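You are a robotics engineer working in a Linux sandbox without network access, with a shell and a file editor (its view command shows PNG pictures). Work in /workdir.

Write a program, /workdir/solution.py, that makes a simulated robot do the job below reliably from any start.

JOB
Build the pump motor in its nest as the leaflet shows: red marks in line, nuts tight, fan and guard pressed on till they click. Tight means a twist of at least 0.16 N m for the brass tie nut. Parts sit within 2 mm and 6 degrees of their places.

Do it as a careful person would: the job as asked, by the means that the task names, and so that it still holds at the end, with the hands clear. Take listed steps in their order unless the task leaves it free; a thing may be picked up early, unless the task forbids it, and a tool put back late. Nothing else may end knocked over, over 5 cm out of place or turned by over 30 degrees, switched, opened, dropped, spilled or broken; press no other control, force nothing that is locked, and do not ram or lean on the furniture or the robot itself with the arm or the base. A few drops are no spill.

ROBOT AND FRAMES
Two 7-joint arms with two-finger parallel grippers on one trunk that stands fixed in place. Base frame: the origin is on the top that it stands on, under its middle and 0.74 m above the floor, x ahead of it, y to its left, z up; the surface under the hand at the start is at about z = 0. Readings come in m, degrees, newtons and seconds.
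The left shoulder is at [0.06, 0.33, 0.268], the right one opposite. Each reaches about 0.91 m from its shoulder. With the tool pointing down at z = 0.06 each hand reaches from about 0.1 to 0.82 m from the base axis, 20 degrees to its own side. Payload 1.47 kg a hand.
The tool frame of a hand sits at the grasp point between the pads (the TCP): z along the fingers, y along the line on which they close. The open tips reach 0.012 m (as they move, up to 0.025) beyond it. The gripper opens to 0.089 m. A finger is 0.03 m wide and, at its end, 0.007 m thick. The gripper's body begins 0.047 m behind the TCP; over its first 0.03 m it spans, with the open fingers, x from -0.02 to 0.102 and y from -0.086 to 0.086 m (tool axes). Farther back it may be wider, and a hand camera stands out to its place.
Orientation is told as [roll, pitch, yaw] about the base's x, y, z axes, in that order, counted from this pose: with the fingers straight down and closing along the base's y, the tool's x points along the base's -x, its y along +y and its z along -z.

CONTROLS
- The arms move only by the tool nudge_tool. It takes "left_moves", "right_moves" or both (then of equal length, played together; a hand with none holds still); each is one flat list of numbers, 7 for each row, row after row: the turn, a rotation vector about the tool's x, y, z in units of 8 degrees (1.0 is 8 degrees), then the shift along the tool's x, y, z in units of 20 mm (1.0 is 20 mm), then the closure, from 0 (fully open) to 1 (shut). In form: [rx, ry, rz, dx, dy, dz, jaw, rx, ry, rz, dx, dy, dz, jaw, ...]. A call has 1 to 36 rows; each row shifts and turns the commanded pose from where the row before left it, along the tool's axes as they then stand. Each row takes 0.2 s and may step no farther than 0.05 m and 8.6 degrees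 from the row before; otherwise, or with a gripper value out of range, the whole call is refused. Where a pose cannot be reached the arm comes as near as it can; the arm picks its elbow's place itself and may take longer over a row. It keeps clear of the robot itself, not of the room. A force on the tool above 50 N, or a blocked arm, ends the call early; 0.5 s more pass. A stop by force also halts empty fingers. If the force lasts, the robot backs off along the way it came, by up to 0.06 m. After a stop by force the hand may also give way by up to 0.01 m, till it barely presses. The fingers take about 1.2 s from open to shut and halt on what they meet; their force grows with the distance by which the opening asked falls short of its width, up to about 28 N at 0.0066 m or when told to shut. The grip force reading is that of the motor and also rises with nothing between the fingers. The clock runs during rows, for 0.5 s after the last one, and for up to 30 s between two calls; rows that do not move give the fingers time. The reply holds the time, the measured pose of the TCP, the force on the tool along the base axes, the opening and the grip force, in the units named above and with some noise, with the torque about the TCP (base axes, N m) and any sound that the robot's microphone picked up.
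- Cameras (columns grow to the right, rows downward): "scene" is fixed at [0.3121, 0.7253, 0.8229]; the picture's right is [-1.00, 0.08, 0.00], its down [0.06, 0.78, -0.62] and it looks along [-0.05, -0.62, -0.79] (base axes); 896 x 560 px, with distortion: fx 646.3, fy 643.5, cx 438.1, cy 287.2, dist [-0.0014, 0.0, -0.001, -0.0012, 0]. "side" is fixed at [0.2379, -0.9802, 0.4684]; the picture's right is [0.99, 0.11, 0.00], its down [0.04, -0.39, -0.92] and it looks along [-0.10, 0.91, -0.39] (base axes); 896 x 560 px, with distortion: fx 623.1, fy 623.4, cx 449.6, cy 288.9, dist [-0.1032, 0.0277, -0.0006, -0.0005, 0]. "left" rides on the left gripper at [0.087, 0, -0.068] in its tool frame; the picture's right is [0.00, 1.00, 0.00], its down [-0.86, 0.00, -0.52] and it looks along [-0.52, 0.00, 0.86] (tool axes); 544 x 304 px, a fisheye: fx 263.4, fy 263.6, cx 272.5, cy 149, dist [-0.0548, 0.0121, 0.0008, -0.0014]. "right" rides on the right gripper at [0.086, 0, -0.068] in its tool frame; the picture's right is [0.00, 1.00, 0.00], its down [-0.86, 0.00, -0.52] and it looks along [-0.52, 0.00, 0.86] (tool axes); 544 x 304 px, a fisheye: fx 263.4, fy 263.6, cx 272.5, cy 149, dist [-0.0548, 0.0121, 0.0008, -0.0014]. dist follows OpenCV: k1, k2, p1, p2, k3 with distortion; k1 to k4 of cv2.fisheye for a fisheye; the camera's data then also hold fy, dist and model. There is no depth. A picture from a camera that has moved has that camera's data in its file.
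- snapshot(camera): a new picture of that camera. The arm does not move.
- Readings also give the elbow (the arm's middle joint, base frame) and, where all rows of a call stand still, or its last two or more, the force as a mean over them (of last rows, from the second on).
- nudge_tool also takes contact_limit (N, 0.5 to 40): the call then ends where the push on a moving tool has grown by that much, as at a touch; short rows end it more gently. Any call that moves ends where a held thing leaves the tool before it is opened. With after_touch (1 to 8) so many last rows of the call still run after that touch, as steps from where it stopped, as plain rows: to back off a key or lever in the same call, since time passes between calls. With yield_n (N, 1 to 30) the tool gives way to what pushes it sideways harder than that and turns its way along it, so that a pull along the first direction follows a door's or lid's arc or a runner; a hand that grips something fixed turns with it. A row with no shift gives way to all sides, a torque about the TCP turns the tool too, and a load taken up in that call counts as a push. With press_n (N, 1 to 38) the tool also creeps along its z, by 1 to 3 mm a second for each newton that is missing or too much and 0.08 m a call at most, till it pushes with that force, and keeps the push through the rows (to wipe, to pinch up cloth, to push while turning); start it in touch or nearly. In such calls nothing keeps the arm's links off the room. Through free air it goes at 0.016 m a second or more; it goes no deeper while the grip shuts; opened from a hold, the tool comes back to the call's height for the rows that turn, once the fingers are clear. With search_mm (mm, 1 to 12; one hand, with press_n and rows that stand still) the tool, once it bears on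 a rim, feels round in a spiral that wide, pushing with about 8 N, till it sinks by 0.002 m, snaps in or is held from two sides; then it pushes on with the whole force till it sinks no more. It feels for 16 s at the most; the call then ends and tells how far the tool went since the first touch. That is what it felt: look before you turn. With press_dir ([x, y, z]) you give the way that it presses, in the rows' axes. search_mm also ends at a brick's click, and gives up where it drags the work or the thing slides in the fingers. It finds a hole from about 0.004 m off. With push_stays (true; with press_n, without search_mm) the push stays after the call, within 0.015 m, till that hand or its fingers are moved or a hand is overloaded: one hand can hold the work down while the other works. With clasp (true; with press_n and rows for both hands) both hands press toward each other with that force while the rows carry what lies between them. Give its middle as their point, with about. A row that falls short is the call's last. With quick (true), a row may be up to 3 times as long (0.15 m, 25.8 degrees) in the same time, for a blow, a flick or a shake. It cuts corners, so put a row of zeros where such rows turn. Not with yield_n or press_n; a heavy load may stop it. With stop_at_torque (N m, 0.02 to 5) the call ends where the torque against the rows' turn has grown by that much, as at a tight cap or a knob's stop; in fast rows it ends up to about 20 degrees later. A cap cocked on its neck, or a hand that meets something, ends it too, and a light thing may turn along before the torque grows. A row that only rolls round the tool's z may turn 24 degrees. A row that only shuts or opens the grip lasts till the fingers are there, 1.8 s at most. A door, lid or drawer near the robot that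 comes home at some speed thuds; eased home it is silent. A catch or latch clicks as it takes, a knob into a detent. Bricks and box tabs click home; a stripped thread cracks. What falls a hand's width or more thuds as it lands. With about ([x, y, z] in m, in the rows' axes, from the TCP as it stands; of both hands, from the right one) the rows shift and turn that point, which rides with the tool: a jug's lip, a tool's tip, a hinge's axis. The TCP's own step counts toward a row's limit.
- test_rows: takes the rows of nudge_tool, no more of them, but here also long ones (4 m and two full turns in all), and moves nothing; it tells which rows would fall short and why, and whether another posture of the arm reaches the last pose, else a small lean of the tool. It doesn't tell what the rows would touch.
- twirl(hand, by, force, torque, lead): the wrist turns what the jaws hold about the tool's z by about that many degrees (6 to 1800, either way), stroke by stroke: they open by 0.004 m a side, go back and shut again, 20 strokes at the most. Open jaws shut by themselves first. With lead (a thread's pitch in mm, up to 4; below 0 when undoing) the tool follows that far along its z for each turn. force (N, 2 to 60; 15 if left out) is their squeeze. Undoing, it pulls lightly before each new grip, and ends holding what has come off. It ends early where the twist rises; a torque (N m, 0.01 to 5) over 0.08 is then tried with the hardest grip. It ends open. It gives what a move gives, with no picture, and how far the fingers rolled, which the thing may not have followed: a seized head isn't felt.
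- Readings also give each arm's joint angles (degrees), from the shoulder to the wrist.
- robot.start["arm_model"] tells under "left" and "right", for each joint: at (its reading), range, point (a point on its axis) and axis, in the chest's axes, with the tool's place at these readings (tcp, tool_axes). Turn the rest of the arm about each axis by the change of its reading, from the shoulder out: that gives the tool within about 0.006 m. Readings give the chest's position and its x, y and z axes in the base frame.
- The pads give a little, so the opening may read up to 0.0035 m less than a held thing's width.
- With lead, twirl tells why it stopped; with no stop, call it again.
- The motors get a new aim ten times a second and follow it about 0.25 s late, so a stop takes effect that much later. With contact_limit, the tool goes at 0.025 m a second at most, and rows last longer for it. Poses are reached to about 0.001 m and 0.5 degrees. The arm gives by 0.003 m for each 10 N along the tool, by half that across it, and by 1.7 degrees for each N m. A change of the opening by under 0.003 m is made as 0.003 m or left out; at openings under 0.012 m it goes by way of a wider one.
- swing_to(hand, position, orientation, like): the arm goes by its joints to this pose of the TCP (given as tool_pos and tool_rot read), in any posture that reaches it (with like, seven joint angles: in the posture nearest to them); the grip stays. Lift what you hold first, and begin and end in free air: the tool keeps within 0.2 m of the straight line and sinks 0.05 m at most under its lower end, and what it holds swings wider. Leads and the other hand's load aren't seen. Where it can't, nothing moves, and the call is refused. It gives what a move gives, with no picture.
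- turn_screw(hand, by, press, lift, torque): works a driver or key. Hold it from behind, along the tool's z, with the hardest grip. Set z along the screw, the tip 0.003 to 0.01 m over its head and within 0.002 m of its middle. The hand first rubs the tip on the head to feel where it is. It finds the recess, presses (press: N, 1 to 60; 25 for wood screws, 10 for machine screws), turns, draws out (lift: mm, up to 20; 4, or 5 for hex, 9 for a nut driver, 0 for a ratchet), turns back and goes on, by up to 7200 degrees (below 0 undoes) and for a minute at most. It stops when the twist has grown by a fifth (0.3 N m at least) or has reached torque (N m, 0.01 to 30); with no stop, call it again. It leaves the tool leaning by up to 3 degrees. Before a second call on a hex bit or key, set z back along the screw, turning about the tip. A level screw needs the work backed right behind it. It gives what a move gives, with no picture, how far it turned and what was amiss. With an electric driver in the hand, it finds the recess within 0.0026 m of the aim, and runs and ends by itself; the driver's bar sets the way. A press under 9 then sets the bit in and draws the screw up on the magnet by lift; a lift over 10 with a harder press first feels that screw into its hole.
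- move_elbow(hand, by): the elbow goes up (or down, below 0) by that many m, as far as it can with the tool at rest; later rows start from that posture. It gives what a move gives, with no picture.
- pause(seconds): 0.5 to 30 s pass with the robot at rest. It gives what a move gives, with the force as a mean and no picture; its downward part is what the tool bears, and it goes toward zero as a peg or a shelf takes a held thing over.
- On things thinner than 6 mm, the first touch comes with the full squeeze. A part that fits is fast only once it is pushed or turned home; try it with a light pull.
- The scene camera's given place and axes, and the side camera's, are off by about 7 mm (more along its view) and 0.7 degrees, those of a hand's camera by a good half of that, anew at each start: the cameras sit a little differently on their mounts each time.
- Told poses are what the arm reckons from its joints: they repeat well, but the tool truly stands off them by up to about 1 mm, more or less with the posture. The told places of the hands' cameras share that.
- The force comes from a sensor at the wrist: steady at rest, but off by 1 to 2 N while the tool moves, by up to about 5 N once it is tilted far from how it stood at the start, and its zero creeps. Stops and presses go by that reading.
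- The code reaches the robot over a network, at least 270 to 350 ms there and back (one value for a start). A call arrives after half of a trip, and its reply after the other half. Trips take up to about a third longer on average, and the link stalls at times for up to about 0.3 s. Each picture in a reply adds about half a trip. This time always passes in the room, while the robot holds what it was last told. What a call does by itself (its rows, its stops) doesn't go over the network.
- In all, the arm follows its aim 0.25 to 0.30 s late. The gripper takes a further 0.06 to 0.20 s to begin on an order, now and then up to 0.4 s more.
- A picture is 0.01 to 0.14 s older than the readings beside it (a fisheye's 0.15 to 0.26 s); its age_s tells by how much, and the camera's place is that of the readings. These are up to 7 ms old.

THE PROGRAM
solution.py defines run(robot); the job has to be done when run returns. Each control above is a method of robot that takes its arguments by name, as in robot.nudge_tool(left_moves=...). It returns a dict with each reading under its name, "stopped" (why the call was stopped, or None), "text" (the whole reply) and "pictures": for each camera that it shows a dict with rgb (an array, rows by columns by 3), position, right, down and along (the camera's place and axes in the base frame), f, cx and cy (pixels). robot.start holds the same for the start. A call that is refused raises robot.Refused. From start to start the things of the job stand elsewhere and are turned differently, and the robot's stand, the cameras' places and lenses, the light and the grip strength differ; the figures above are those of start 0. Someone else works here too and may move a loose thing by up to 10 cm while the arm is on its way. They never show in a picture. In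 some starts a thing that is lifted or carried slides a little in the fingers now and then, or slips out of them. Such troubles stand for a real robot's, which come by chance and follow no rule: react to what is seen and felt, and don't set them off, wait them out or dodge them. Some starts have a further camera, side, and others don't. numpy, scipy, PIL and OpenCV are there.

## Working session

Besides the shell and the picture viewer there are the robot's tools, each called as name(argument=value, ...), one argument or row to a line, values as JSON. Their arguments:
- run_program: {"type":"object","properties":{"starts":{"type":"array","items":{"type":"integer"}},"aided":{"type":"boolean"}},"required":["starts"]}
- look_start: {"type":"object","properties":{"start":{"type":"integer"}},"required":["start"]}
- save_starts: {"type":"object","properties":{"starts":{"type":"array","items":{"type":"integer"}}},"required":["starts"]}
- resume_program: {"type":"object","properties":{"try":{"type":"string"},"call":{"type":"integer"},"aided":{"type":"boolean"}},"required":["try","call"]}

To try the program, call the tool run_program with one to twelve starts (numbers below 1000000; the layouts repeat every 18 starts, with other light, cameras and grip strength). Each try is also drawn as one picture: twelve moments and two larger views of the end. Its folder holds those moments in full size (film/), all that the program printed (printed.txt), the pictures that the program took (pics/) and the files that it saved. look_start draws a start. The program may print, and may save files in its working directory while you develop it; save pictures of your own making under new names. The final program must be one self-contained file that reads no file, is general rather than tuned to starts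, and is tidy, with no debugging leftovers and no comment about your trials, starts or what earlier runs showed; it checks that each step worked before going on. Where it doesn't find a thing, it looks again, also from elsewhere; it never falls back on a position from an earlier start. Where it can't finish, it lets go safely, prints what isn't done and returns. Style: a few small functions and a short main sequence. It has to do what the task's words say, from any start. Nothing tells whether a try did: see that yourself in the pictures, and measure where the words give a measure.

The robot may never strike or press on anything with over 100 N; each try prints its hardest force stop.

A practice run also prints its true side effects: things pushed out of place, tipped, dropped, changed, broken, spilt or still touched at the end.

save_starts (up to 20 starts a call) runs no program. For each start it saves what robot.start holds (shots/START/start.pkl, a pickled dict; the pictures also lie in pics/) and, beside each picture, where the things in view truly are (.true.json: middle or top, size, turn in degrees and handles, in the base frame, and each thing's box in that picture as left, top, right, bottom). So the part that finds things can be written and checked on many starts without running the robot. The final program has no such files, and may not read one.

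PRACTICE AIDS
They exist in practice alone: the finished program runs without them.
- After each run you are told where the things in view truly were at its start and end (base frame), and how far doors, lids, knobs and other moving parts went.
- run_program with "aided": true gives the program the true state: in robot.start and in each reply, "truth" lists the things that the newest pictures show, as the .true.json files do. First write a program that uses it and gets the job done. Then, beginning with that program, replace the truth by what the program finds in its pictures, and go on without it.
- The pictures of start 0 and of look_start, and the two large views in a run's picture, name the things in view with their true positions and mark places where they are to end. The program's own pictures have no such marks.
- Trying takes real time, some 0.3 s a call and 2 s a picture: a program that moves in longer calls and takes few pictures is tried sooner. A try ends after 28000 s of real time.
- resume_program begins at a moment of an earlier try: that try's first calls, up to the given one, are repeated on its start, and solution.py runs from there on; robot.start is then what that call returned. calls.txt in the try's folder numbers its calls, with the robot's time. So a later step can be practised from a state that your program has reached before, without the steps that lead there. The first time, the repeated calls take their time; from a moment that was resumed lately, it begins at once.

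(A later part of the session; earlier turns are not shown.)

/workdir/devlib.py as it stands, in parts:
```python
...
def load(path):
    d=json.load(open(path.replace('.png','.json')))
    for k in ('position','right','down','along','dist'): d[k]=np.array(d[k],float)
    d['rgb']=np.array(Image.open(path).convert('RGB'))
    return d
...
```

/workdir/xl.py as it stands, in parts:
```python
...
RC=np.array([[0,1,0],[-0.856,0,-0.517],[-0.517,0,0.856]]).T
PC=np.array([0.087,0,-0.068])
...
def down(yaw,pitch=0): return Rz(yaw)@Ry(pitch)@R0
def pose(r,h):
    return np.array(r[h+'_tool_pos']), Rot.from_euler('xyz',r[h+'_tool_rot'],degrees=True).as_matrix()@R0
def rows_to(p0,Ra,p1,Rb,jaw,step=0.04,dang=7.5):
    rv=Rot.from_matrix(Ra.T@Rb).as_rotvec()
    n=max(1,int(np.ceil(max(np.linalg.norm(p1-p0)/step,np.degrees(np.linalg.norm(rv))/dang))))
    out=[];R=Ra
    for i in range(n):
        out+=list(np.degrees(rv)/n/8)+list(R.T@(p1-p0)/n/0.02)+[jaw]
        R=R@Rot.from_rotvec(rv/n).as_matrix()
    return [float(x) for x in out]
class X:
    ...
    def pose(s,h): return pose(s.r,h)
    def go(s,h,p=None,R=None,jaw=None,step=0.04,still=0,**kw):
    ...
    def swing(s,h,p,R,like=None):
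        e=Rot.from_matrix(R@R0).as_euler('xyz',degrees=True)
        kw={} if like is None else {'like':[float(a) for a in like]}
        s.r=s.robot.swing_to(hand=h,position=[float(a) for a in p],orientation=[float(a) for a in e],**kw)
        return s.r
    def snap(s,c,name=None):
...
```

View /workdir/v/a.png

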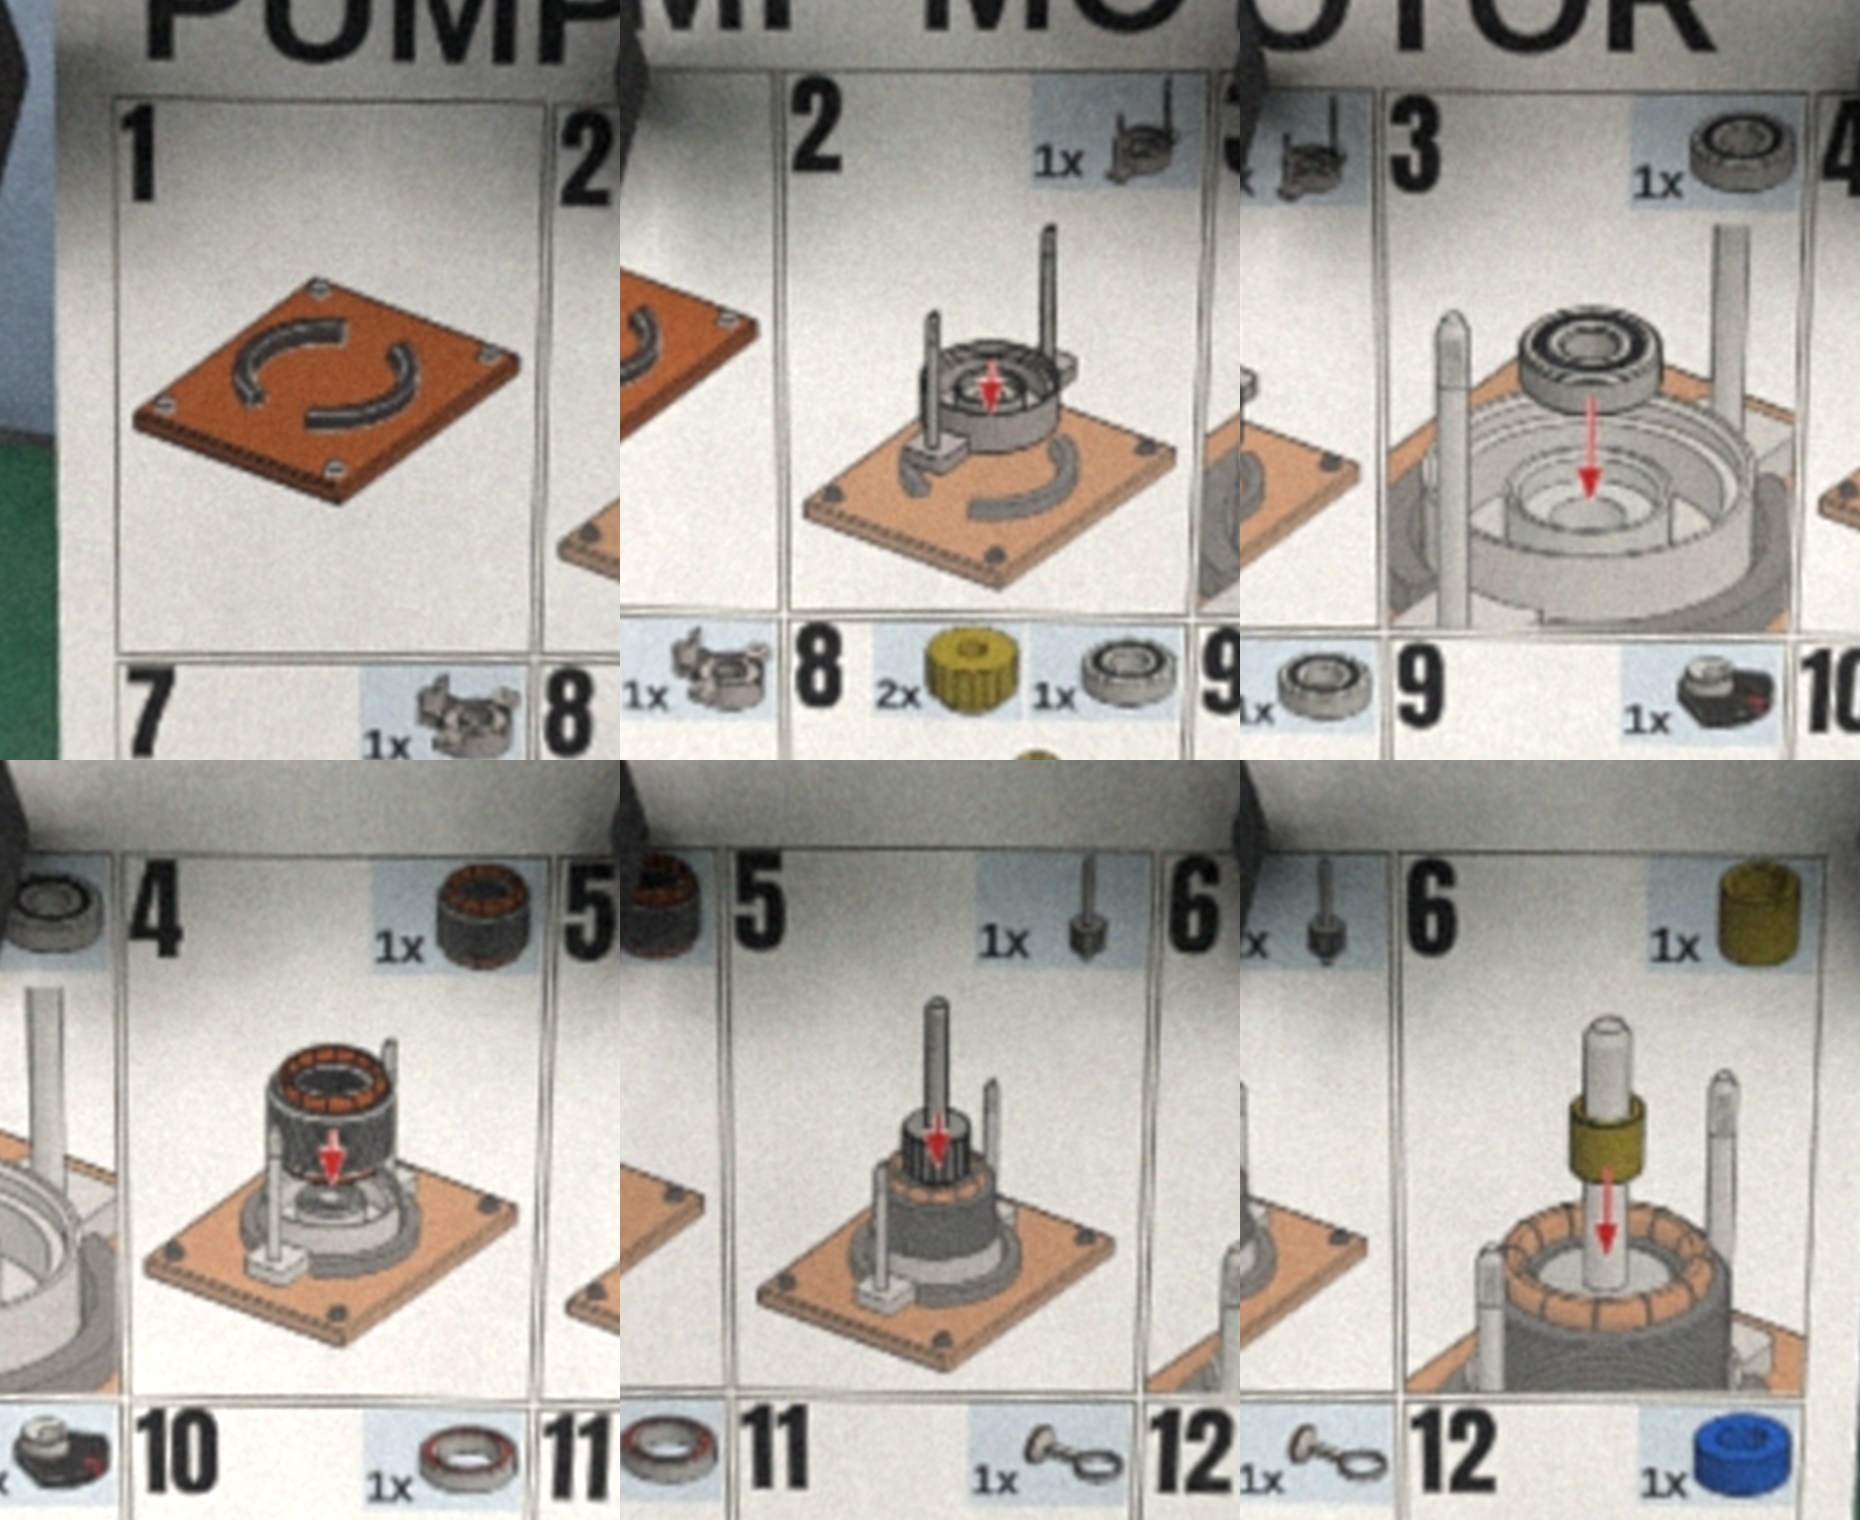

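View /workdir/v/b.png

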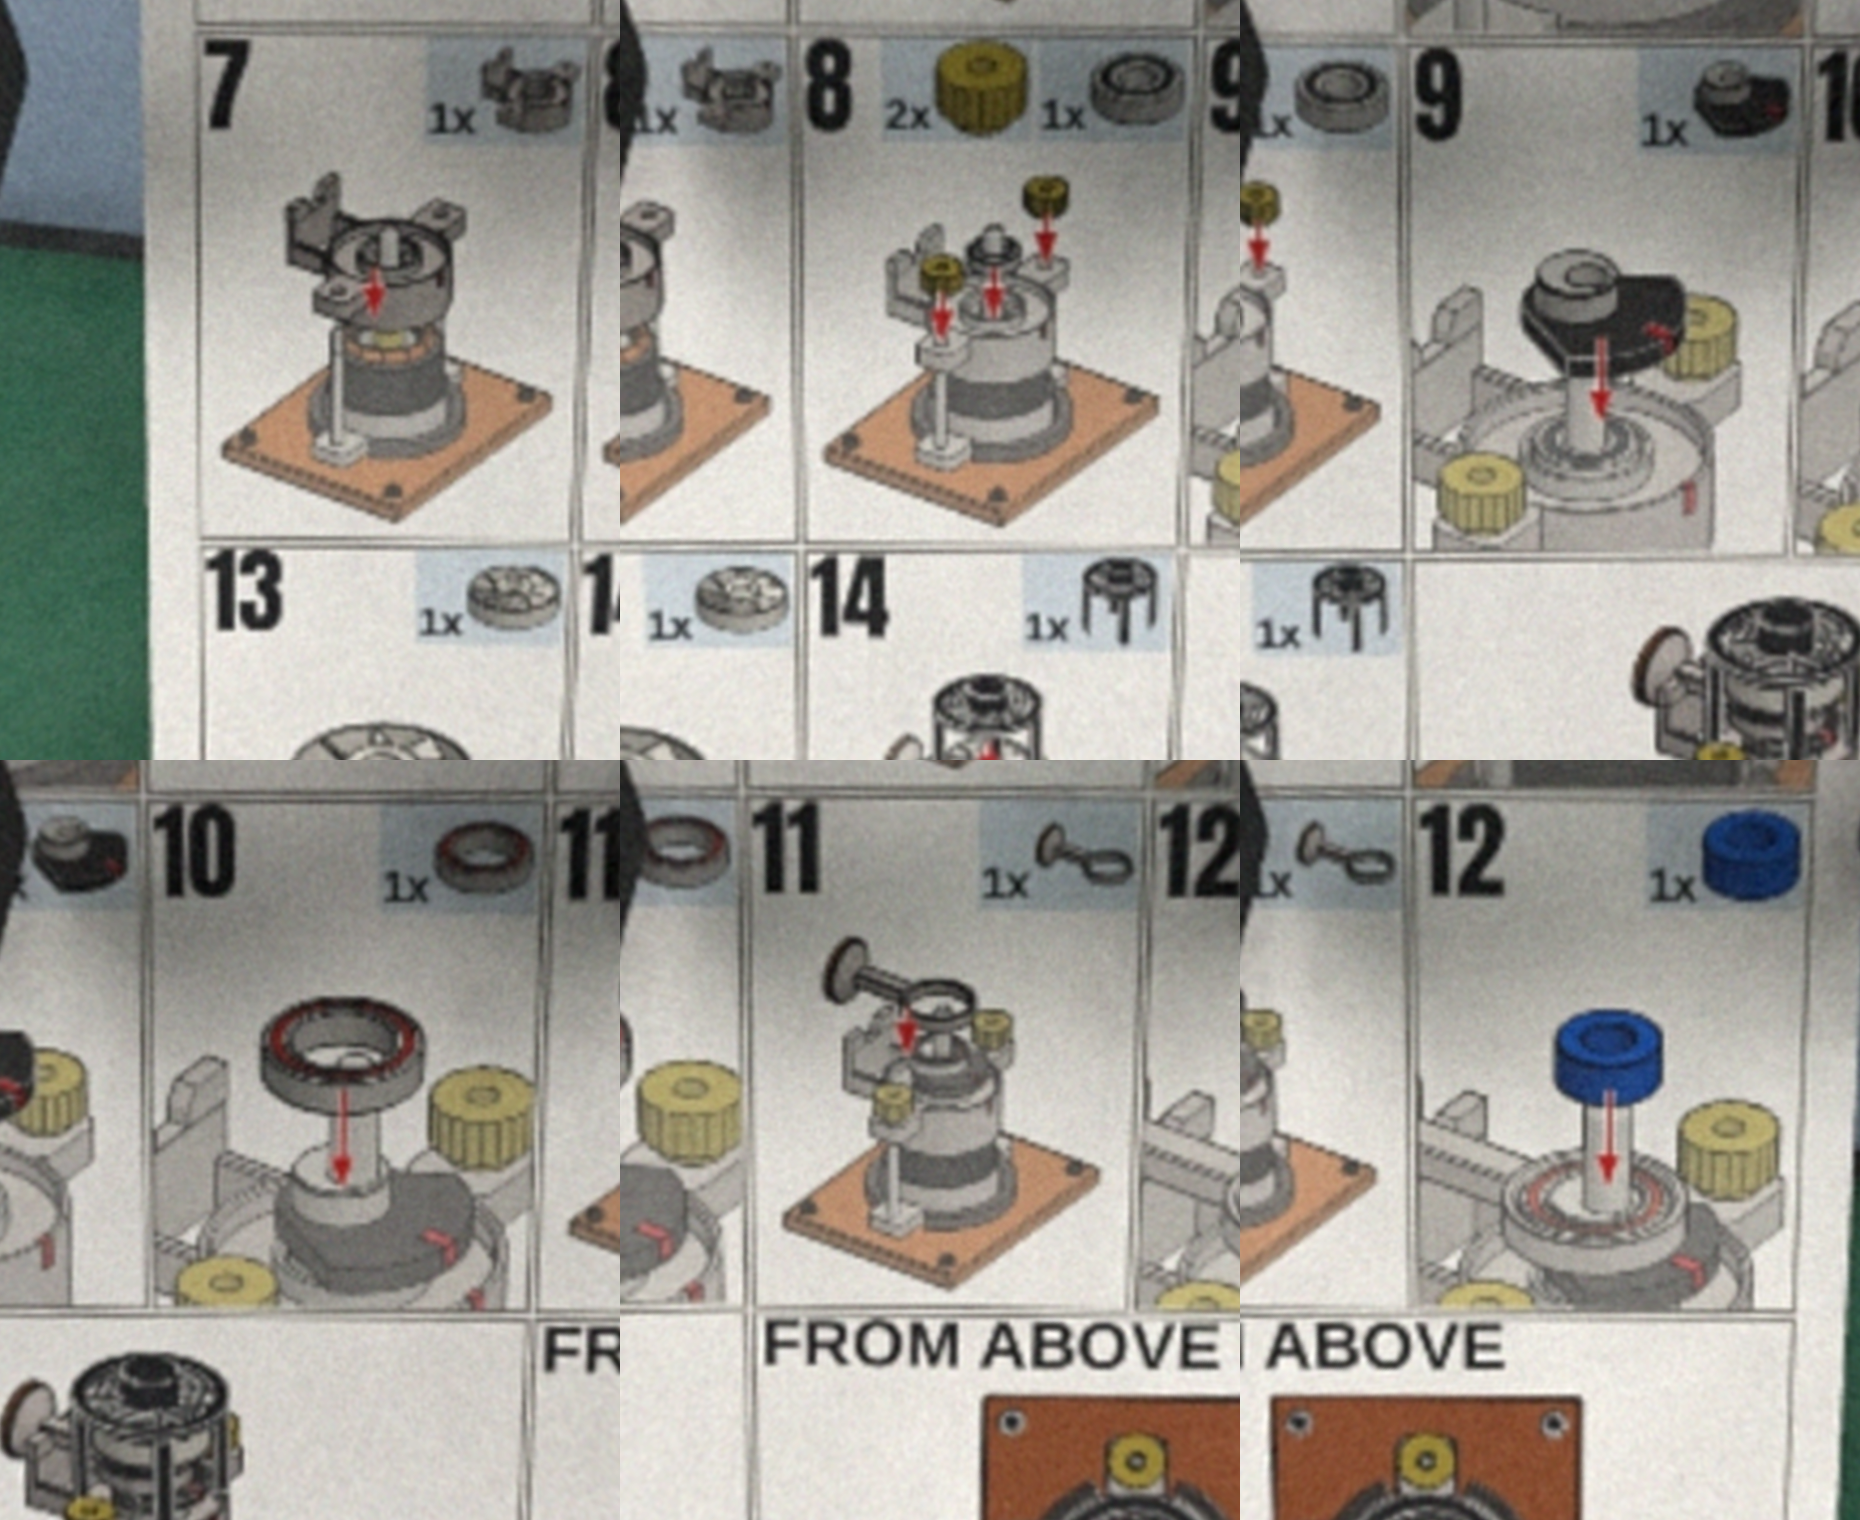

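View /workdir/v/c.png

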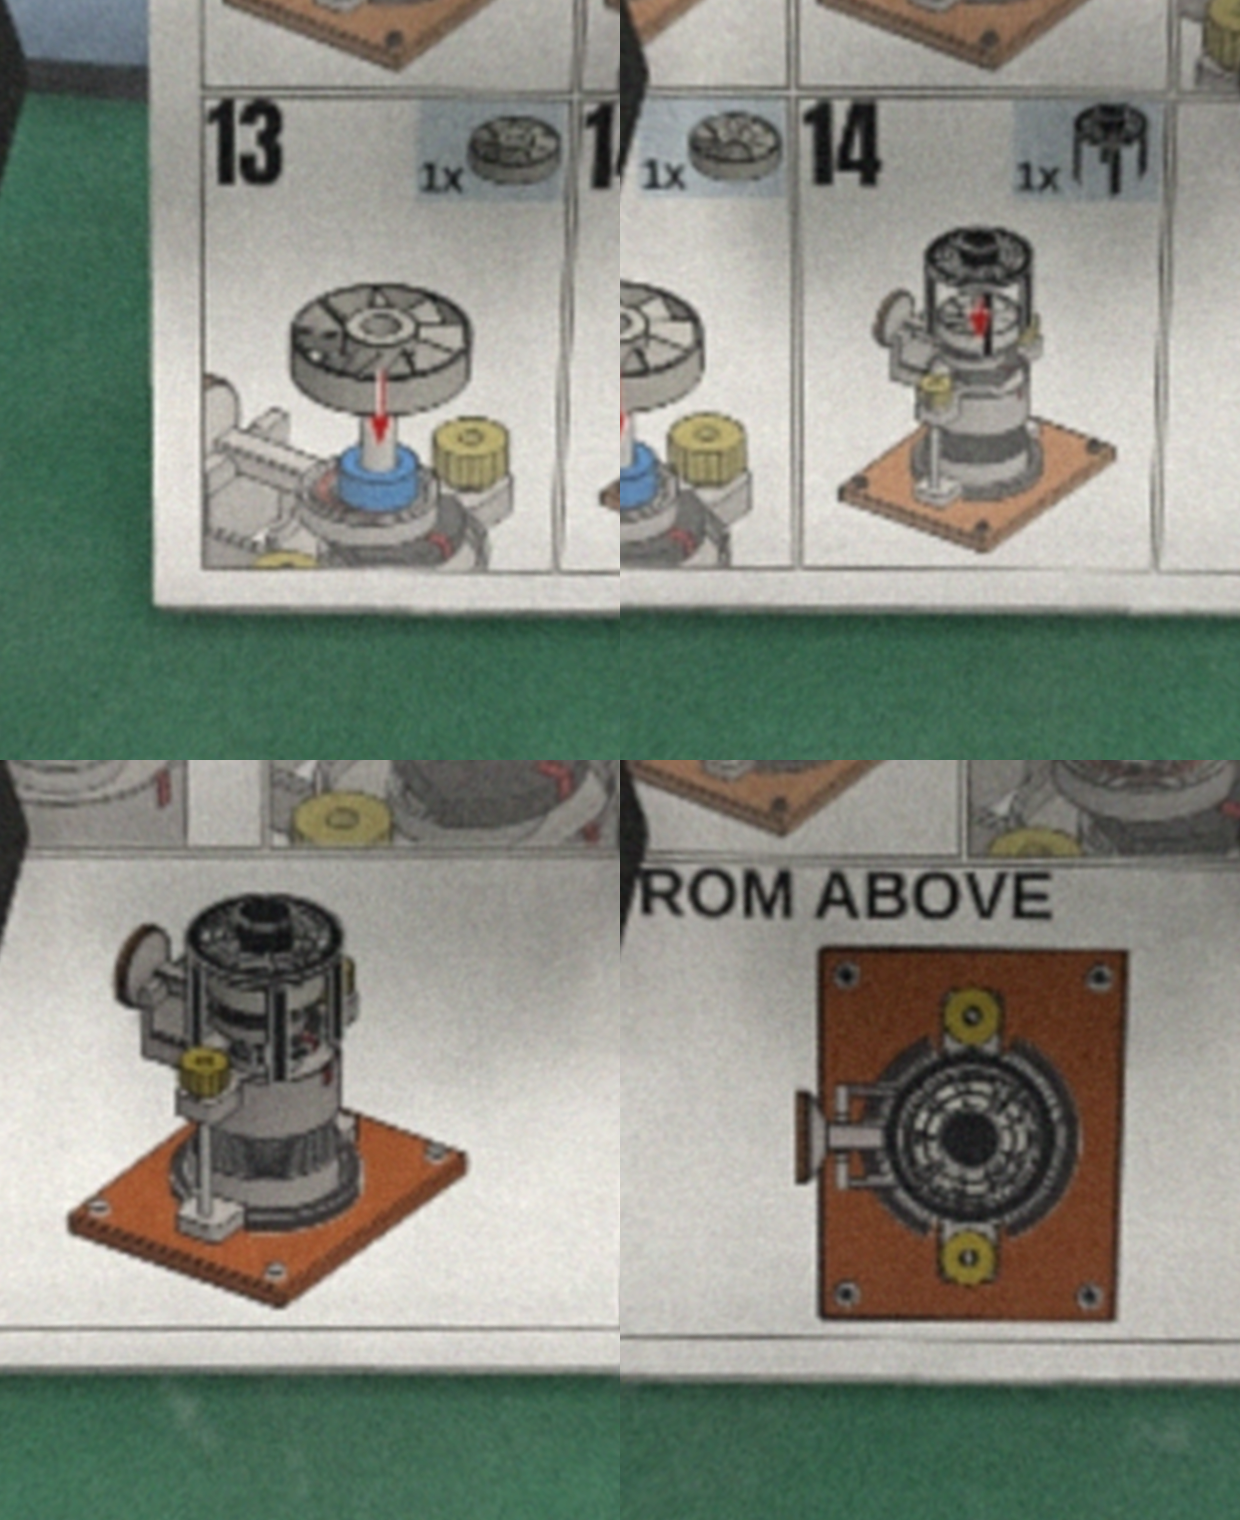

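```bash
cd /workdir; python3 - <<'E'
import pickle,numpy as np
from scipy.spatial.transform import Rotation as Rot
np.set_printoptions(precision=4,suppress=True,linewidth=160)
def fk(m,q):
    R=np.eye(3);t=np.zeros(3);P=[];A=[]
    for p,a,at,v in zip(m['point'],m['axis'],m['at'],q):
        p=np.array(p);a=np.array(a);a/=np.linalg.norm(a)
        P.append(R@p+t);A.append(R@a)
        r=Rot.from_rotvec(a*np.radians(v-at)).as_matrix()
        t=t+R@(p-r@p);R=R@r
    return np.array(P),np.array(A),R@m['tcp']+t,R@np.array(m['tool_axes']).T
for s in (0,2):
  S=pickle.load(open(f'shots/{s}/start.pkl','rb'))
  for h in('left','right'):
    P,A,p,R=fk(S['arm_model'][h],[0]*7)
    print(h);print(np.hstack([P,A]));print(p);print(R)
for s in range(18):
    S=pickle.load(open(f'shots/{s}/start.pkl','rb'))
    print(s,S['left_tool_pos'],S['left_tool_rot'],S['left_joint angles'],'|',S['right_tool_pos'],S['right_joint angles'],S['chest position'],S['pictures']['scene']['position'],list(S['pictures']))
E
python3 - <<'E'
import json,glob
for b,As in [(0.07,[-0.17,-0.1,-0.03,0.04,0.11,0.17]),(-0.03,[0.17,0.11,0.04,-0.03,-0.1,-0.17]),(-0.11,[-0.17,-0.1,0.02,0.14])]:
  for a in As:
    d=json.load(open(f'/workdir/runs/004_start9/my/leaf_{b}_{a}.json'))['read']; print(d['left_tool_pos'],d['left_joint angles'],d['left_elbow'])
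print(d.keys())
E
```

```text
left
[[ 0.06    0.33    0.      0.      0.     -1.    ]
 [ 0.06    0.33    0.     -0.0001  1.      0.    ]
 [ 0.06    0.33    0.293   0.0001  0.     -1.    ]
 [ 0.1125  0.33    0.293   0.0001  1.     -0.    ]
 [ 0.035   0.33    0.6355 -0.0001 -0.     -1.    ]
 [ 0.035   0.33    0.6355  0.0002  1.     -0.    ]
 [-0.041   0.33    0.7324  0.0001 -0.0001 -1.    ]]
[-0.041   0.33    0.8822]
[[-1.     -0.0002 -0.0001]
 [ 0.0002 -1.      0.0001]
 [-0.0001  0.0001  1.    ]]
right
[[ 0.06   -0.33    0.      0.      0.      1.    ]
 [ 0.06   -0.33    0.     -0.      1.      0.    ]
 [ 0.06   -0.3299  0.293   0.0001  0.      1.    ]
 [ 0.1125 -0.33    0.293   0.      1.     -0.    ]
 [ 0.0351 -0.33    0.6355  0.     -0.      1.    ]
 [ 0.0351 -0.33    0.6355 -0.      1.      0.    ]
 [-0.041  -0.33    0.7325 -0.0001  0.      1.    ]]
[-0.041  -0.3301  0.8822]
[[-1.     -0.     -0.0001]
 [ 0.     -1.      0.    ]
 [-0.0001  0.      1.    ]]
left
[[ 0.06    0.33    0.      0.      0.     -1.    ]
 [ 0.06    0.33    0.      0.0001  1.      0.    ]
 [ 0.0601  0.33    0.293   0.     -0.     -1.    ]
 [ 0.1125  0.3299  0.293   0.0001  1.     -0.    ]
 [ 0.035   0.33    0.6355  0.     -0.     -1.    ]
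 [ 0.035   0.33    0.6355 -0.      1.     -0.0001]
 [-0.0411  0.33    0.7325  0.     -0.     -1.    ]]
[-0.0411  0.33    0.8823]
[[-1.      0.0001 -0.    ]
 [-0.0001 -1.      0.    ]
 [-0.      0.      1.    ]]
right
[[ 0.06   -0.33    0.      0.      0.      1.    ]
 [ 0.06   -0.33    0.      0.      1.      0.    ]
 [ 0.06   -0.33    0.293  -0.0001 -0.      1.    ]
 [ 0.1125 -0.33    0.2931  0.0002  1.      0.0001]
 [ 0.035  -0.33    0.6355 -0.0001 -0.      1.    ]
 [ 0.035  -0.33    0.6355  0.0002  1.      0.    ]
 [-0.0411 -0.33    0.7325 -0.0001 -0.      1.    ]]
[-0.0412 -0.33    0.8823]
[[-1.     -0.0001 -0.0001]
 [ 0.0001 -1.     -0.    ]
 [-0.0001 -0.      1.    ]]
0 [0.3522, 0.172, 0.3555] [0.1, -0.1, 0.0] [52.6, -29.9, -17.6, 122.3, -8.8, 86.4, -142.2] | [0.4445, -0.1288, 0.2875] [52.3, -9.4, -22.9, 116.4, -3.8, 72.3, -149.2] [-0.0001, 0.0, 0.2679] [0.3121 0.7253 0.8229] ['scene', 'right', 'left', 'side']
1 [0.3893, -0.042, 0.3382] [0.0, 0.0, 0.0] [43.0, 3.6, 5.7, 94.6, -0.4, 81.8, -131.3] | [0.3783, -0.5165, 0.3396] [-57.7, -23.2, 21.9, 119.5, 8.6, 82.4, 141.4] [-0.0, -0.0001, 0.2679] [ 0.6496 -0.7289  0.9155] ['scene', 'right', 'left', 'side']
2 [0.3905, 0.4617, 0.2833] [0.0, 0.0, -0.1] [-56.2, -27.6, 28.4, 130.6, 13.2, 74.5, 145.8] | [0.386, 0.0658, 0.3139] [46.4, 6.6, 4.5, 94.9, -0.5, 78.5, -129.1] [-0.0001, -0.0001, 0.2682] [0.4826 1.1428 0.7296] ['scene', 'right', 'left', 'side']
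3 [0.3495, 0.4032, 0.3298] [0.0, 0.0, 0.0] [-53.2, -41.1, 26.6, 130.9, 17.2, 87.2, 146.6] | [0.4558, 0.0808, 0.2737] [42.6, 18.6, 4.2, 85.5, -1.4, 75.9, -133.0] [0.0001, 0.0001, 0.2679] [0.6721 0.9961 0.723 ] ['scene', 'right', 'left', 'side']
4 [0.3652, 0.4909, 0.34] [0.1, 0.0, -0.2] [-39.4, -26.4, 9.0, 123.4, 3.9, 82.6, 148.0] | [0.4562, 0.0776, 0.2647] [42.6, 18.4, 4.0, 87.3, -1.3, 74.3, -133.4] [-0.0001, 0.0, 0.2678] [-0.0923  0.102   1.1601] ['scene', 'right', 'left', 'side']
5 [0.3794, 0.4408, 0.3614] [0.0, 0.0, 0.1] [-37.5, -27.7, 13.6, 120.4, 6.3, 86.7, 154.3] | [0.3906, 0.0303, 0.2745] [41.7, 2.2, 5.9, 106.7, -0.2, 71.1, -132.3] [-0.0, 0.0002, 0.2679] [0.2608 1.1419 0.7136] ['scene', 'right', 'left', 'side']
6 [0.4536, -0.0888, 0.2772] [0.1, 0.1, -0.1] [48.7, 19.7, -2.5, 83.4, 0.8, 77.0, -133.9] | [0.409, -0.4595, 0.3582] [-62.5, -25.2, 32.5, 115.4, 13.3, 86.3, 146.7] [-0.0002, 0.0, 0.2681] [0.4469 0.6037 0.8922] ['scene', 'right', 'left', 'side']
7 [0.462, 0.0283, 0.2668] [0.0, 0.0, 0.0] [23.5, 5.1, 14.0, 104.6, -1.3, 70.4, -142.1] | [0.4667, -0.3864, 0.312] [-60.7, -20.0, 45.1, 116.7, 14.2, 78.1, 159.6] [-0.0001, 0.0001, 0.2679] [0.508  0.7096 0.6355] ['scene', 'right', 'left', 'side']
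8 [0.3901, -0.0328, 0.323] [0.0, 0.0, 0.0] [43.3, 2.1, 4.4, 98.8, -0.2, 79.0, -132.2] | [0.3748, -0.4621, 0.3047] [-60.3, -31.8, 29.2, 129.4, 15.2, 79.3, 142.4] [-0.0001, -0.0001, 0.2681] [0.3426 0.972  0.8435] ['scene', 'right', 'left', 'side']
9 [0.3709, 0.2764, 0.3114] [-0.2, 0.0, 0.0] [78.6, -53.7, -44.0, 129.9, -34.0, 93.6, -133.7] | [0.3831, -0.0802, 0.3551] [44.4, -13.4, -5.8, 110.1, -1.3, 83.4, -141.1] [-0.0002, -0.0, 0.268] [ 0.4488 -0.7032  0.7966] ['scene', 'right', 'left', 'side']
10 [0.4586, -0.0652, 0.2538] [0.0, 0.0, 0.1] [41.5, 16.9, 3.9, 91.2, -1.2, 71.9, -134.4] | [0.413, -0.4901, 0.2811] [-70.3, -23.4, 39.2, 125.5, 15.1, 73.5, 142.2] [-0.0, 0.0, 0.268] [ 1.3044 -0.9025  0.8638] ['scene', 'right', 'left', 'side']
11 [0.0688, 0.7305, 0.302] [0.0, -0.1, 0.1] [-86.7, -15.2, -1.8, 120.6, -0.4, 74.7, 91.7] | [0.4535, 0.0907, 0.2855] [44.0, 19.9, 3.7, 81.8, -1.3, 78.3, -132.3] [0.0001, 0.0001, 0.2679] [0.6023 0.5672 0.969 ] ['scene', 'right', 'left', 'side']
12 [0.461, -0.037, 0.233] [0.0, 0.0, -0.1] [35.4, 14.1, 7.9, 98.6, -2.0, 67.5, -136.2] | [0.0683, -0.7303, 0.2824] [-87.6, -15.0, -1.1, 123.5, -0.3, 71.5, 91.4] [-0.0002, 0.0, 0.2681] [ 0.3887 -1.258   1.0155] ['scene', 'right', 'left', 'side']
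13 [0.3803, 0.4472, 0.3594] [0.0, 0.0, 0.0] [-35.8, -26.9, 11.7, 120.4, 5.3, 86.1, 154.3] | [0.5238, 0.0059, 0.2546] [17.7, 20.5, 22.3, 87.6, -8.0, 73.4, -138.9] [0.0001, -0.0001, 0.2681] [0.8501 0.4341 0.9102] ['scene', 'right', 'left', 'side']
14 [0.4126, 0.4901, 0.3316] [0.0, 0.0, -0.1] [-61.1, -21.1, 30.2, 117.8, 10.6, 80.9, 145.6] | [0.4622, 0.0066, 0.3625] [30.8, 10.3, 10.5, 82.4, -1.9, 87.5, -138.7] [0.0001, 0.0, 0.2678] [ 0.6118 -0.4751  0.7309] ['scene', 'right', 'left', 'side']
15 [0.3889, -0.0437, 0.2812] [0.0, 0.0, 0.0] [43.3, 3.9, 5.5, 103.6, -0.4, 72.6, -131.1] | [0.069, -0.7305, 0.3419] [-83.0, -15.2, -4.9, 113.9, -1.3, 81.2, 92.4] [-0.0001, 0.0001, 0.2679] [ 0.5096 -0.8754  0.8529] ['scene', 'right', 'left', 'side']
16 [0.3893, -0.0445, 0.29] [0.0, 0.0, 0.1] [41.6, 3.9, 7.4, 102.1, -0.5, 74.0, -130.8] | [0.4427, -0.4812, 0.2972] [-73.3, -19.3, 44.8, 118.9, 13.9, 75.5, 146.3] [0.0, -0.0, 0.268] [-0.9187 -0.1454  1.4897] ['scene', 'right', 'left', 'side']
17 [0.4595, -0.0469, 0.2331] [0.0, 0.1, -0.1] [36.1, 15.3, 8.2, 96.9, -2.2, 68.1, -135.2] | [0.3327, -0.452, 0.3628] [-53.4, -37.2, 19.5, 125.1, 11.6, 90.4, 142.4] [-0.0001, 0.0, 0.2679] [0.4295 0.738  0.6837] ['scene', 'right', 'left', 'side']
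[0.6152, 0.1984, 0.2481] [119.8, -28.1, -94.4, 113.1, -49.1, 51.2, -130.1] [0.1761, 0.427, 0.5239]
[0.6196, 0.1313, 0.2443] [137.0, -29.7, -103.0, 106.8, -51.7, 54.9, -122.9] [0.209, 0.3989, 0.5171]
[0.6231, 0.0591, 0.2466] [153.9, -34.5, -109.5, 97.4, -55.4, 61.1, -116.8] [0.244, 0.365, 0.5]
[0.6262, -0.0102, 0.2456] [170.0, -40.1, -115.9, 85.8, -58.0, 66.7, -113.2] [0.2711, 0.3191, 0.4771]
[0.6287, -0.0607, 0.2453] [175.3, -65.1, -90.0, 73.7, -87.6, 89.8, -107.9] [0.3291, 0.3, 0.392]
[0.6288, -0.0604, 0.2456] [175.3, -65.0, -90.0, 73.7, -87.7, 89.9, -107.9] [0.3289, 0.2991, 0.3918]
[0.6282, -0.0607, 0.244] [175.2, -65.0, -90.1, 74.1, -87.7, 89.7, -107.5] [0.3291, 0.2998, 0.392]
[0.5717, -0.0832, 0.1645] [172.6, -67.6, -93.5, 88.9, -90.4, 84.8, -95.0] [0.3369, 0.313, 0.377]
[0.5671, -0.0142, 0.1654] [158.2, -66.5, -89.4, 102.1, -89.7, 83.3, -95.3] [0.3292, 0.3811, 0.385]
[0.5639, 0.057, 0.1657] [144.1, -66.6, -85.4, 112.8, -89.4, 81.6, -97.7] [0.3072, 0.4441, 0.3879]
[0.5607, 0.1249, 0.1646] [130.6, -68.0, -82.1, 121.0, -89.3, 79.7, -101.7] [0.275, 0.5, 0.3838]
[0.5559, 0.1962, 0.1658] [117.4, -70.0, -79.0, 127.8, -89.7, 78.6, -107.7] [0.231, 0.5479, 0.378]
[0.51, 0.1947, 0.0999] [113.8, -71.9, -85.1, 138.3, -96.8, 74.7, -100.5] [0.2201, 0.5621, 0.3632]
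[0.514, 0.1242, 0.1009] [127.8, -70.7, -87.0, 132.0, -97.0, 76.8, -93.2] [0.271, 0.515, 0.367]
[0.5196, 0.0033, 0.1] [152.7, -70.0, -91.9, 115.6, -95.7, 80.6, -86.6] [0.3289, 0.4099, 0.367]
[0.525, -0.1136, 0.0991] [175.4, -80.5, -89.5, 94.3, -103.0, 90.6, -87.4] [0.3521, 0.3009, 0.3169]
dict_keys(['stopped', 'clock', 'left_tool_pos', 'left_tool_rot', 'left_wrist_force', 'left_moment', 'left_finger_gap', 'left_gripper_force', 'left_joint angles', 'left_elbow', 'right_tool_pos', 'right_tool_rot', 'right_wrist_force', 'right_moment', 'right_finger_gap', 'right_gripper_force', 'right_joint angles', 'right_elbow', "left joints allow a turn about the tool's z of", 'chest position', 'chest axes'])
```

```bash
cd /workdir; cat >> xl.py <<'E'
SH={'left':np.array([0.06,0.33,0.268]),'right':np.array([0.06,-0.33,0.268])}
def wrap(a): return (a+180)%360-180
def planar(h,p,yaw):
    d=np.array(p)-SH[h]; b=np.degrees(np.arctan2(d[1],d[0]))
    r=np.hypot(d[0],d[1])-0.076; z=d[2]+0.2467
    a1,a2=np.hypot(0.0525,0.293),np.hypot(0.0775,0.3425)
    c=np.clip((r*r+z*z-a1*a1-a2*a2)/(2*a1*a2),-1,1); e=np.arccos(c)
    t1=np.arctan2(r,z)-np.arctan2(a2*np.sin(e),a1+a2*np.cos(e))
    o1,o2=np.arctan2(0.0525,0.293),np.arctan2(-0.0775,0.3425)
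    j2=np.degrees(t1-o1); j4=np.degrees(e+o1-o2)
    s=1 if h=='right' else -1
    return [s*b,j2,0,j4,0,180-j2-j4,s*wrap(180+b-yaw)]
def lookR(cam,target,upv=(0,0,1)):
    a=np.array(target,float)-cam; a/=np.linalg.norm(a)
    d=np.array(upv,float); d=d-a*(a@d); d/=np.linalg.norm(d)   # picture's down is this
    return np.stack([np.cross(d,a),d,a],1)@RC.T
def _to(s,h,p,yaw):
    return s.swing(h,p,down(yaw),np.clip(planar(h,p,yaw),-174,174))
X.to=_to
E
cat > solution.py <<'E'
import sys; sys.path.insert(0,'/workdir')
from xl import *
def run(robot):
    x=X(robot); t0=time.time()
    def rep(tag,h): print(tag,x.r['clock'],round(time.time()-t0,1),x.r[h+'_tool_pos'],x.r[h+'_tool_rot'],x.r[h+'_joint angles'],x.r[h+'_finger_gap'],x.r[h+'_gripper_force'],x.r[h+'_wrist_force'],x.r['stopped'])
    x.to('right',[0.3,-0.35,0.33],180); rep('sw','right'); print(x.r['text'])
    x.to('left',[0.28,0.05,0.3],180); rep('sw','left')
    x.snap('scene','sc0')
    cam=np.array([0.28,-0.22,0.36]); R=lookR(cam,[0.28,0.05,0.37],(0,0,1))
    print(x.robot.test_rows(right_moves=rows_to(*x.pose('right'),cam-R@PC,R,0))['text'])
    x.swing('right',cam-R@PC,R); rep('look','right')
    for yaw in (180,90):
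        x.go('left',[0.28,0.05,0.3],down(yaw),jaw=0,still=2); rep('y','left')
        for j in (0,0.5,1) if yaw==90 else (0,):
            x.go('left',jaw=j,still=6); rep('j%s'%j,'left'); x.snap('right',f'g_{yaw}_{j}'); x.snap('left',f'own_{yaw}_{j}')
        x.snap('scene',f'sc{yaw}')
    x.go('left',[0.28,-0.05,0.35],down(90),jaw=0,still=6)
    for j in (0,0.3,0.6,0.8,1):
        x.go('left',jaw=j,still=6); rep('j%s'%j,'left'); x.snap('right',f'near_{j}')
    x.go('left',[0.28,0.1,0.35],down(90),jaw=0,still=6)
    x.to('right',[0.3,-0.45,0.3],180); rep('sw','right')
    x.to('left',[0.3,0.55,0.2],180); rep('sw','left')
    for j in (0,0.15,0.3,0.45,0.6,0.7,0.8,0.9,1):
        x.go('left',[0.3,0.55,0.035],down(180),jaw=j,still=4); rep('j%s'%j,'left')
        x.go('left',[0.3,0.55,0.005],step=0.002,contact_limit=2); rep('  touch','left')
        if j==0: print(x.r['text'])
    x.go('left',[0.3,0.55,0.2])
E
```

```text
(no output)
```

run_program(
  starts=[0],
  aided=true,
)

```text
start 0: the program ran to its end; ended at 108 s after 54 calls; force stops 0; side effects: none; picture: runs/005_start0/film.png
truly, at the start (base frame, m): end shield middle [0.269, 0.192, 0.039], turned -180.0 degrees; black-sealed bearing middle [0.226, 0.32, 0.004], turned -42.0 degrees; black-sealed bearing middle [0.314, 0.334, 0.004], turned 141.0 degrees; small stator middle [0.408, 0.412, 0.023], turned -8.0 degrees; small rotor middle [0.349, 0.119, 0.053], turned 116.0 degrees; brass spacer middle [0.168, 0.384, 0.008], turned -127.0 degrees; flanged crankcase middle [0.106, 0.085, 0.023], turned -82.0 degrees; weighted eccentric middle [0.264, -0.411, 0.008], turned 167.0 degrees; red-sealed bearing middle [0.235, -0.261, 0.004], turned 129.0 degrees; piston rod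 middle [0.178, -0.459, 0.01], turned -143.0 degrees; blue collar middle [0.327, -0.168, 0.005], turned -54.0 degrees; brass tie nut middle [0.031, -0.24, 0.007], turned -6.0 degrees; brass tie nut middle [0.134, -0.105, 0.007], turned -85.0 degrees; white fan middle [0.38, -0.003, 0.007], turned -35.0 degrees; four-legged guard middle [0.116, 0.196, 0.033], turned 159.0 degrees; pump motor leaflet middle [0.595, 0.134, 0.133], turned -77.0 degrees
truly, at the end (base frame, m): end shield middle [0.269, 0.192, 0.039], turned -180.0 degrees; black-sealed bearing middle [0.226, 0.32, 0.004], turned -42.0 degrees; black-sealed bearing middle [0.314, 0.334, 0.004], turned 141.0 degrees; small stator middle [0.408, 0.412, 0.023], turned -8.0 degrees; small rotor middle [0.349, 0.119, 0.053], turned 116.0 degrees; brass spacer middle [0.168, 0.384, 0.008], turned -127.0 degrees; flanged crankcase middle [0.106, 0.085, 0.023], turned -82.0 degrees; weighted eccentric middle [0.264, -0.411, 0.008], turned 167.0 degrees; red-sealed bearing middle [0.235, -0.261, 0.004], turned 129.0 degrees; piston rod middle [0.178, -0.459, 0.01], turned -143.0 degrees; blue collar middle [0.327, -0.168, 0.005], turned -54.0 degrees; brass tie nut middle [0.031, -0.24, 0.007], turned -6.0 degrees; brass tie nut middle [0.134, -0.105, 0.007], turned -85.0 degrees; white fan middle [0.38, -0.003, 0.007], turned -35.0 degrees; four-legged guard middle [0.116, 0.196, 0.033], turned 159.0 degrees; silver outlet head middle [0.255, 0.94, 0.011], turned -90.0 degrees
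d in row 7 (left hand): the force on the tool changed by as much as was asked; the commanded pose now lies on the row's line, as far along as the tool got [0.2, -0.1, 0.4] ["left joints allow a turn about the tool's z of: [130.0, -210.0]", "stopped in row 7 (left hand): the force on the tool changed by as much as was asked; the commanded pose now lies on the row's line, as far along as the tool got"]
  touch 97.3 127.6 [0.2998, 0.5495, 0.0253] [0.3, 0.1, 179.9] [-38.4, -0.4, -4.2, 158.5, 0.8, 22.0, -43.4] 0.018 0.0 [0.2, -0.1, 0.4] stopped in row 7 (left hand): the force on the tool changed by as much as was asked; the commanded pose now lies on the row's line, as far along as the tool got
j0.9 99.2 129.0 [0.2998, 0.5499, 0.0348] [-0.2, -0.3, -179.6] [-38.4, -2.5, -4.1, 158.5, -1.4, 24.2, -40.9] 0.008 0.0 [0.2, 0.5, 0.0] None
  go left [0.3   0.55  0.005] -> [0.2998 0.55   0.0251] stopped in row 7 (left hand): the force on the tool changed by as much as was asked; the commanded pose now lies on the row's line, as far along as the tool got [-0.5, -0.2, 1.1] ["left joints allow a turn about the tool's z of: [130.0, -210.0]", "stopped in row 7 (left hand): the force on the tool changed by as much as was asked; the commanded pose now lies on the row's line, as far along as the tool got"]
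  touch 101.5 131.7 [0.2998, 0.55, 0.0251] [-0.2, -0.3, -179.6] [-38.3, -0.3, -4.2, 158.5, -1.0, 22.0, -41.2] 0.008 0.1 [-0.5, -0.2, 1.1] stopped in row 7 (left hand): the force on the tool changed by as much as was asked; the commanded pose now lies on the row's line, as far along as the tool got
j1 103.4 133.1 [0.2997, 0.55, 0.035] [-0.1, 0.2, 179.9] [-38.3, -2.7, -4.4, 158.8, -0.5, 23.7, -42.3] 0.0 22.3 [-0.1, 0.0, -0.3] None
  go left [0.3   0.55  0.005] -> [0.3006 0.5501 0.0244] stopped in row 8 (left hand): the force on the tool changed by as much as was asked; the commanded pose now lies on the row's line, as far along as the tool got [0.3, -0.2, 0.6] ["left joints allow a turn about the tool's z of: [130.0, -210.0]", "stopped in row 8 (left hand): the force on the tool changed by as much as was asked; the commanded pose now lies on the row's line, as far along as the tool got"]
  touch 105.8 135.0 [0.3006, 0.5501, 0.0244] [-0.1, 0.1, 179.8] [-38.1, -0.2, -4.4, 158.7, 0.0, 21.3, -42.6] 0.0 22.7 [0.3, -0.2, 0.6] stopped in row 8 (left hand): the force on the tool changed by as much as was asked; the commanded pose now lies on the row's line, as far along as the tool got
```

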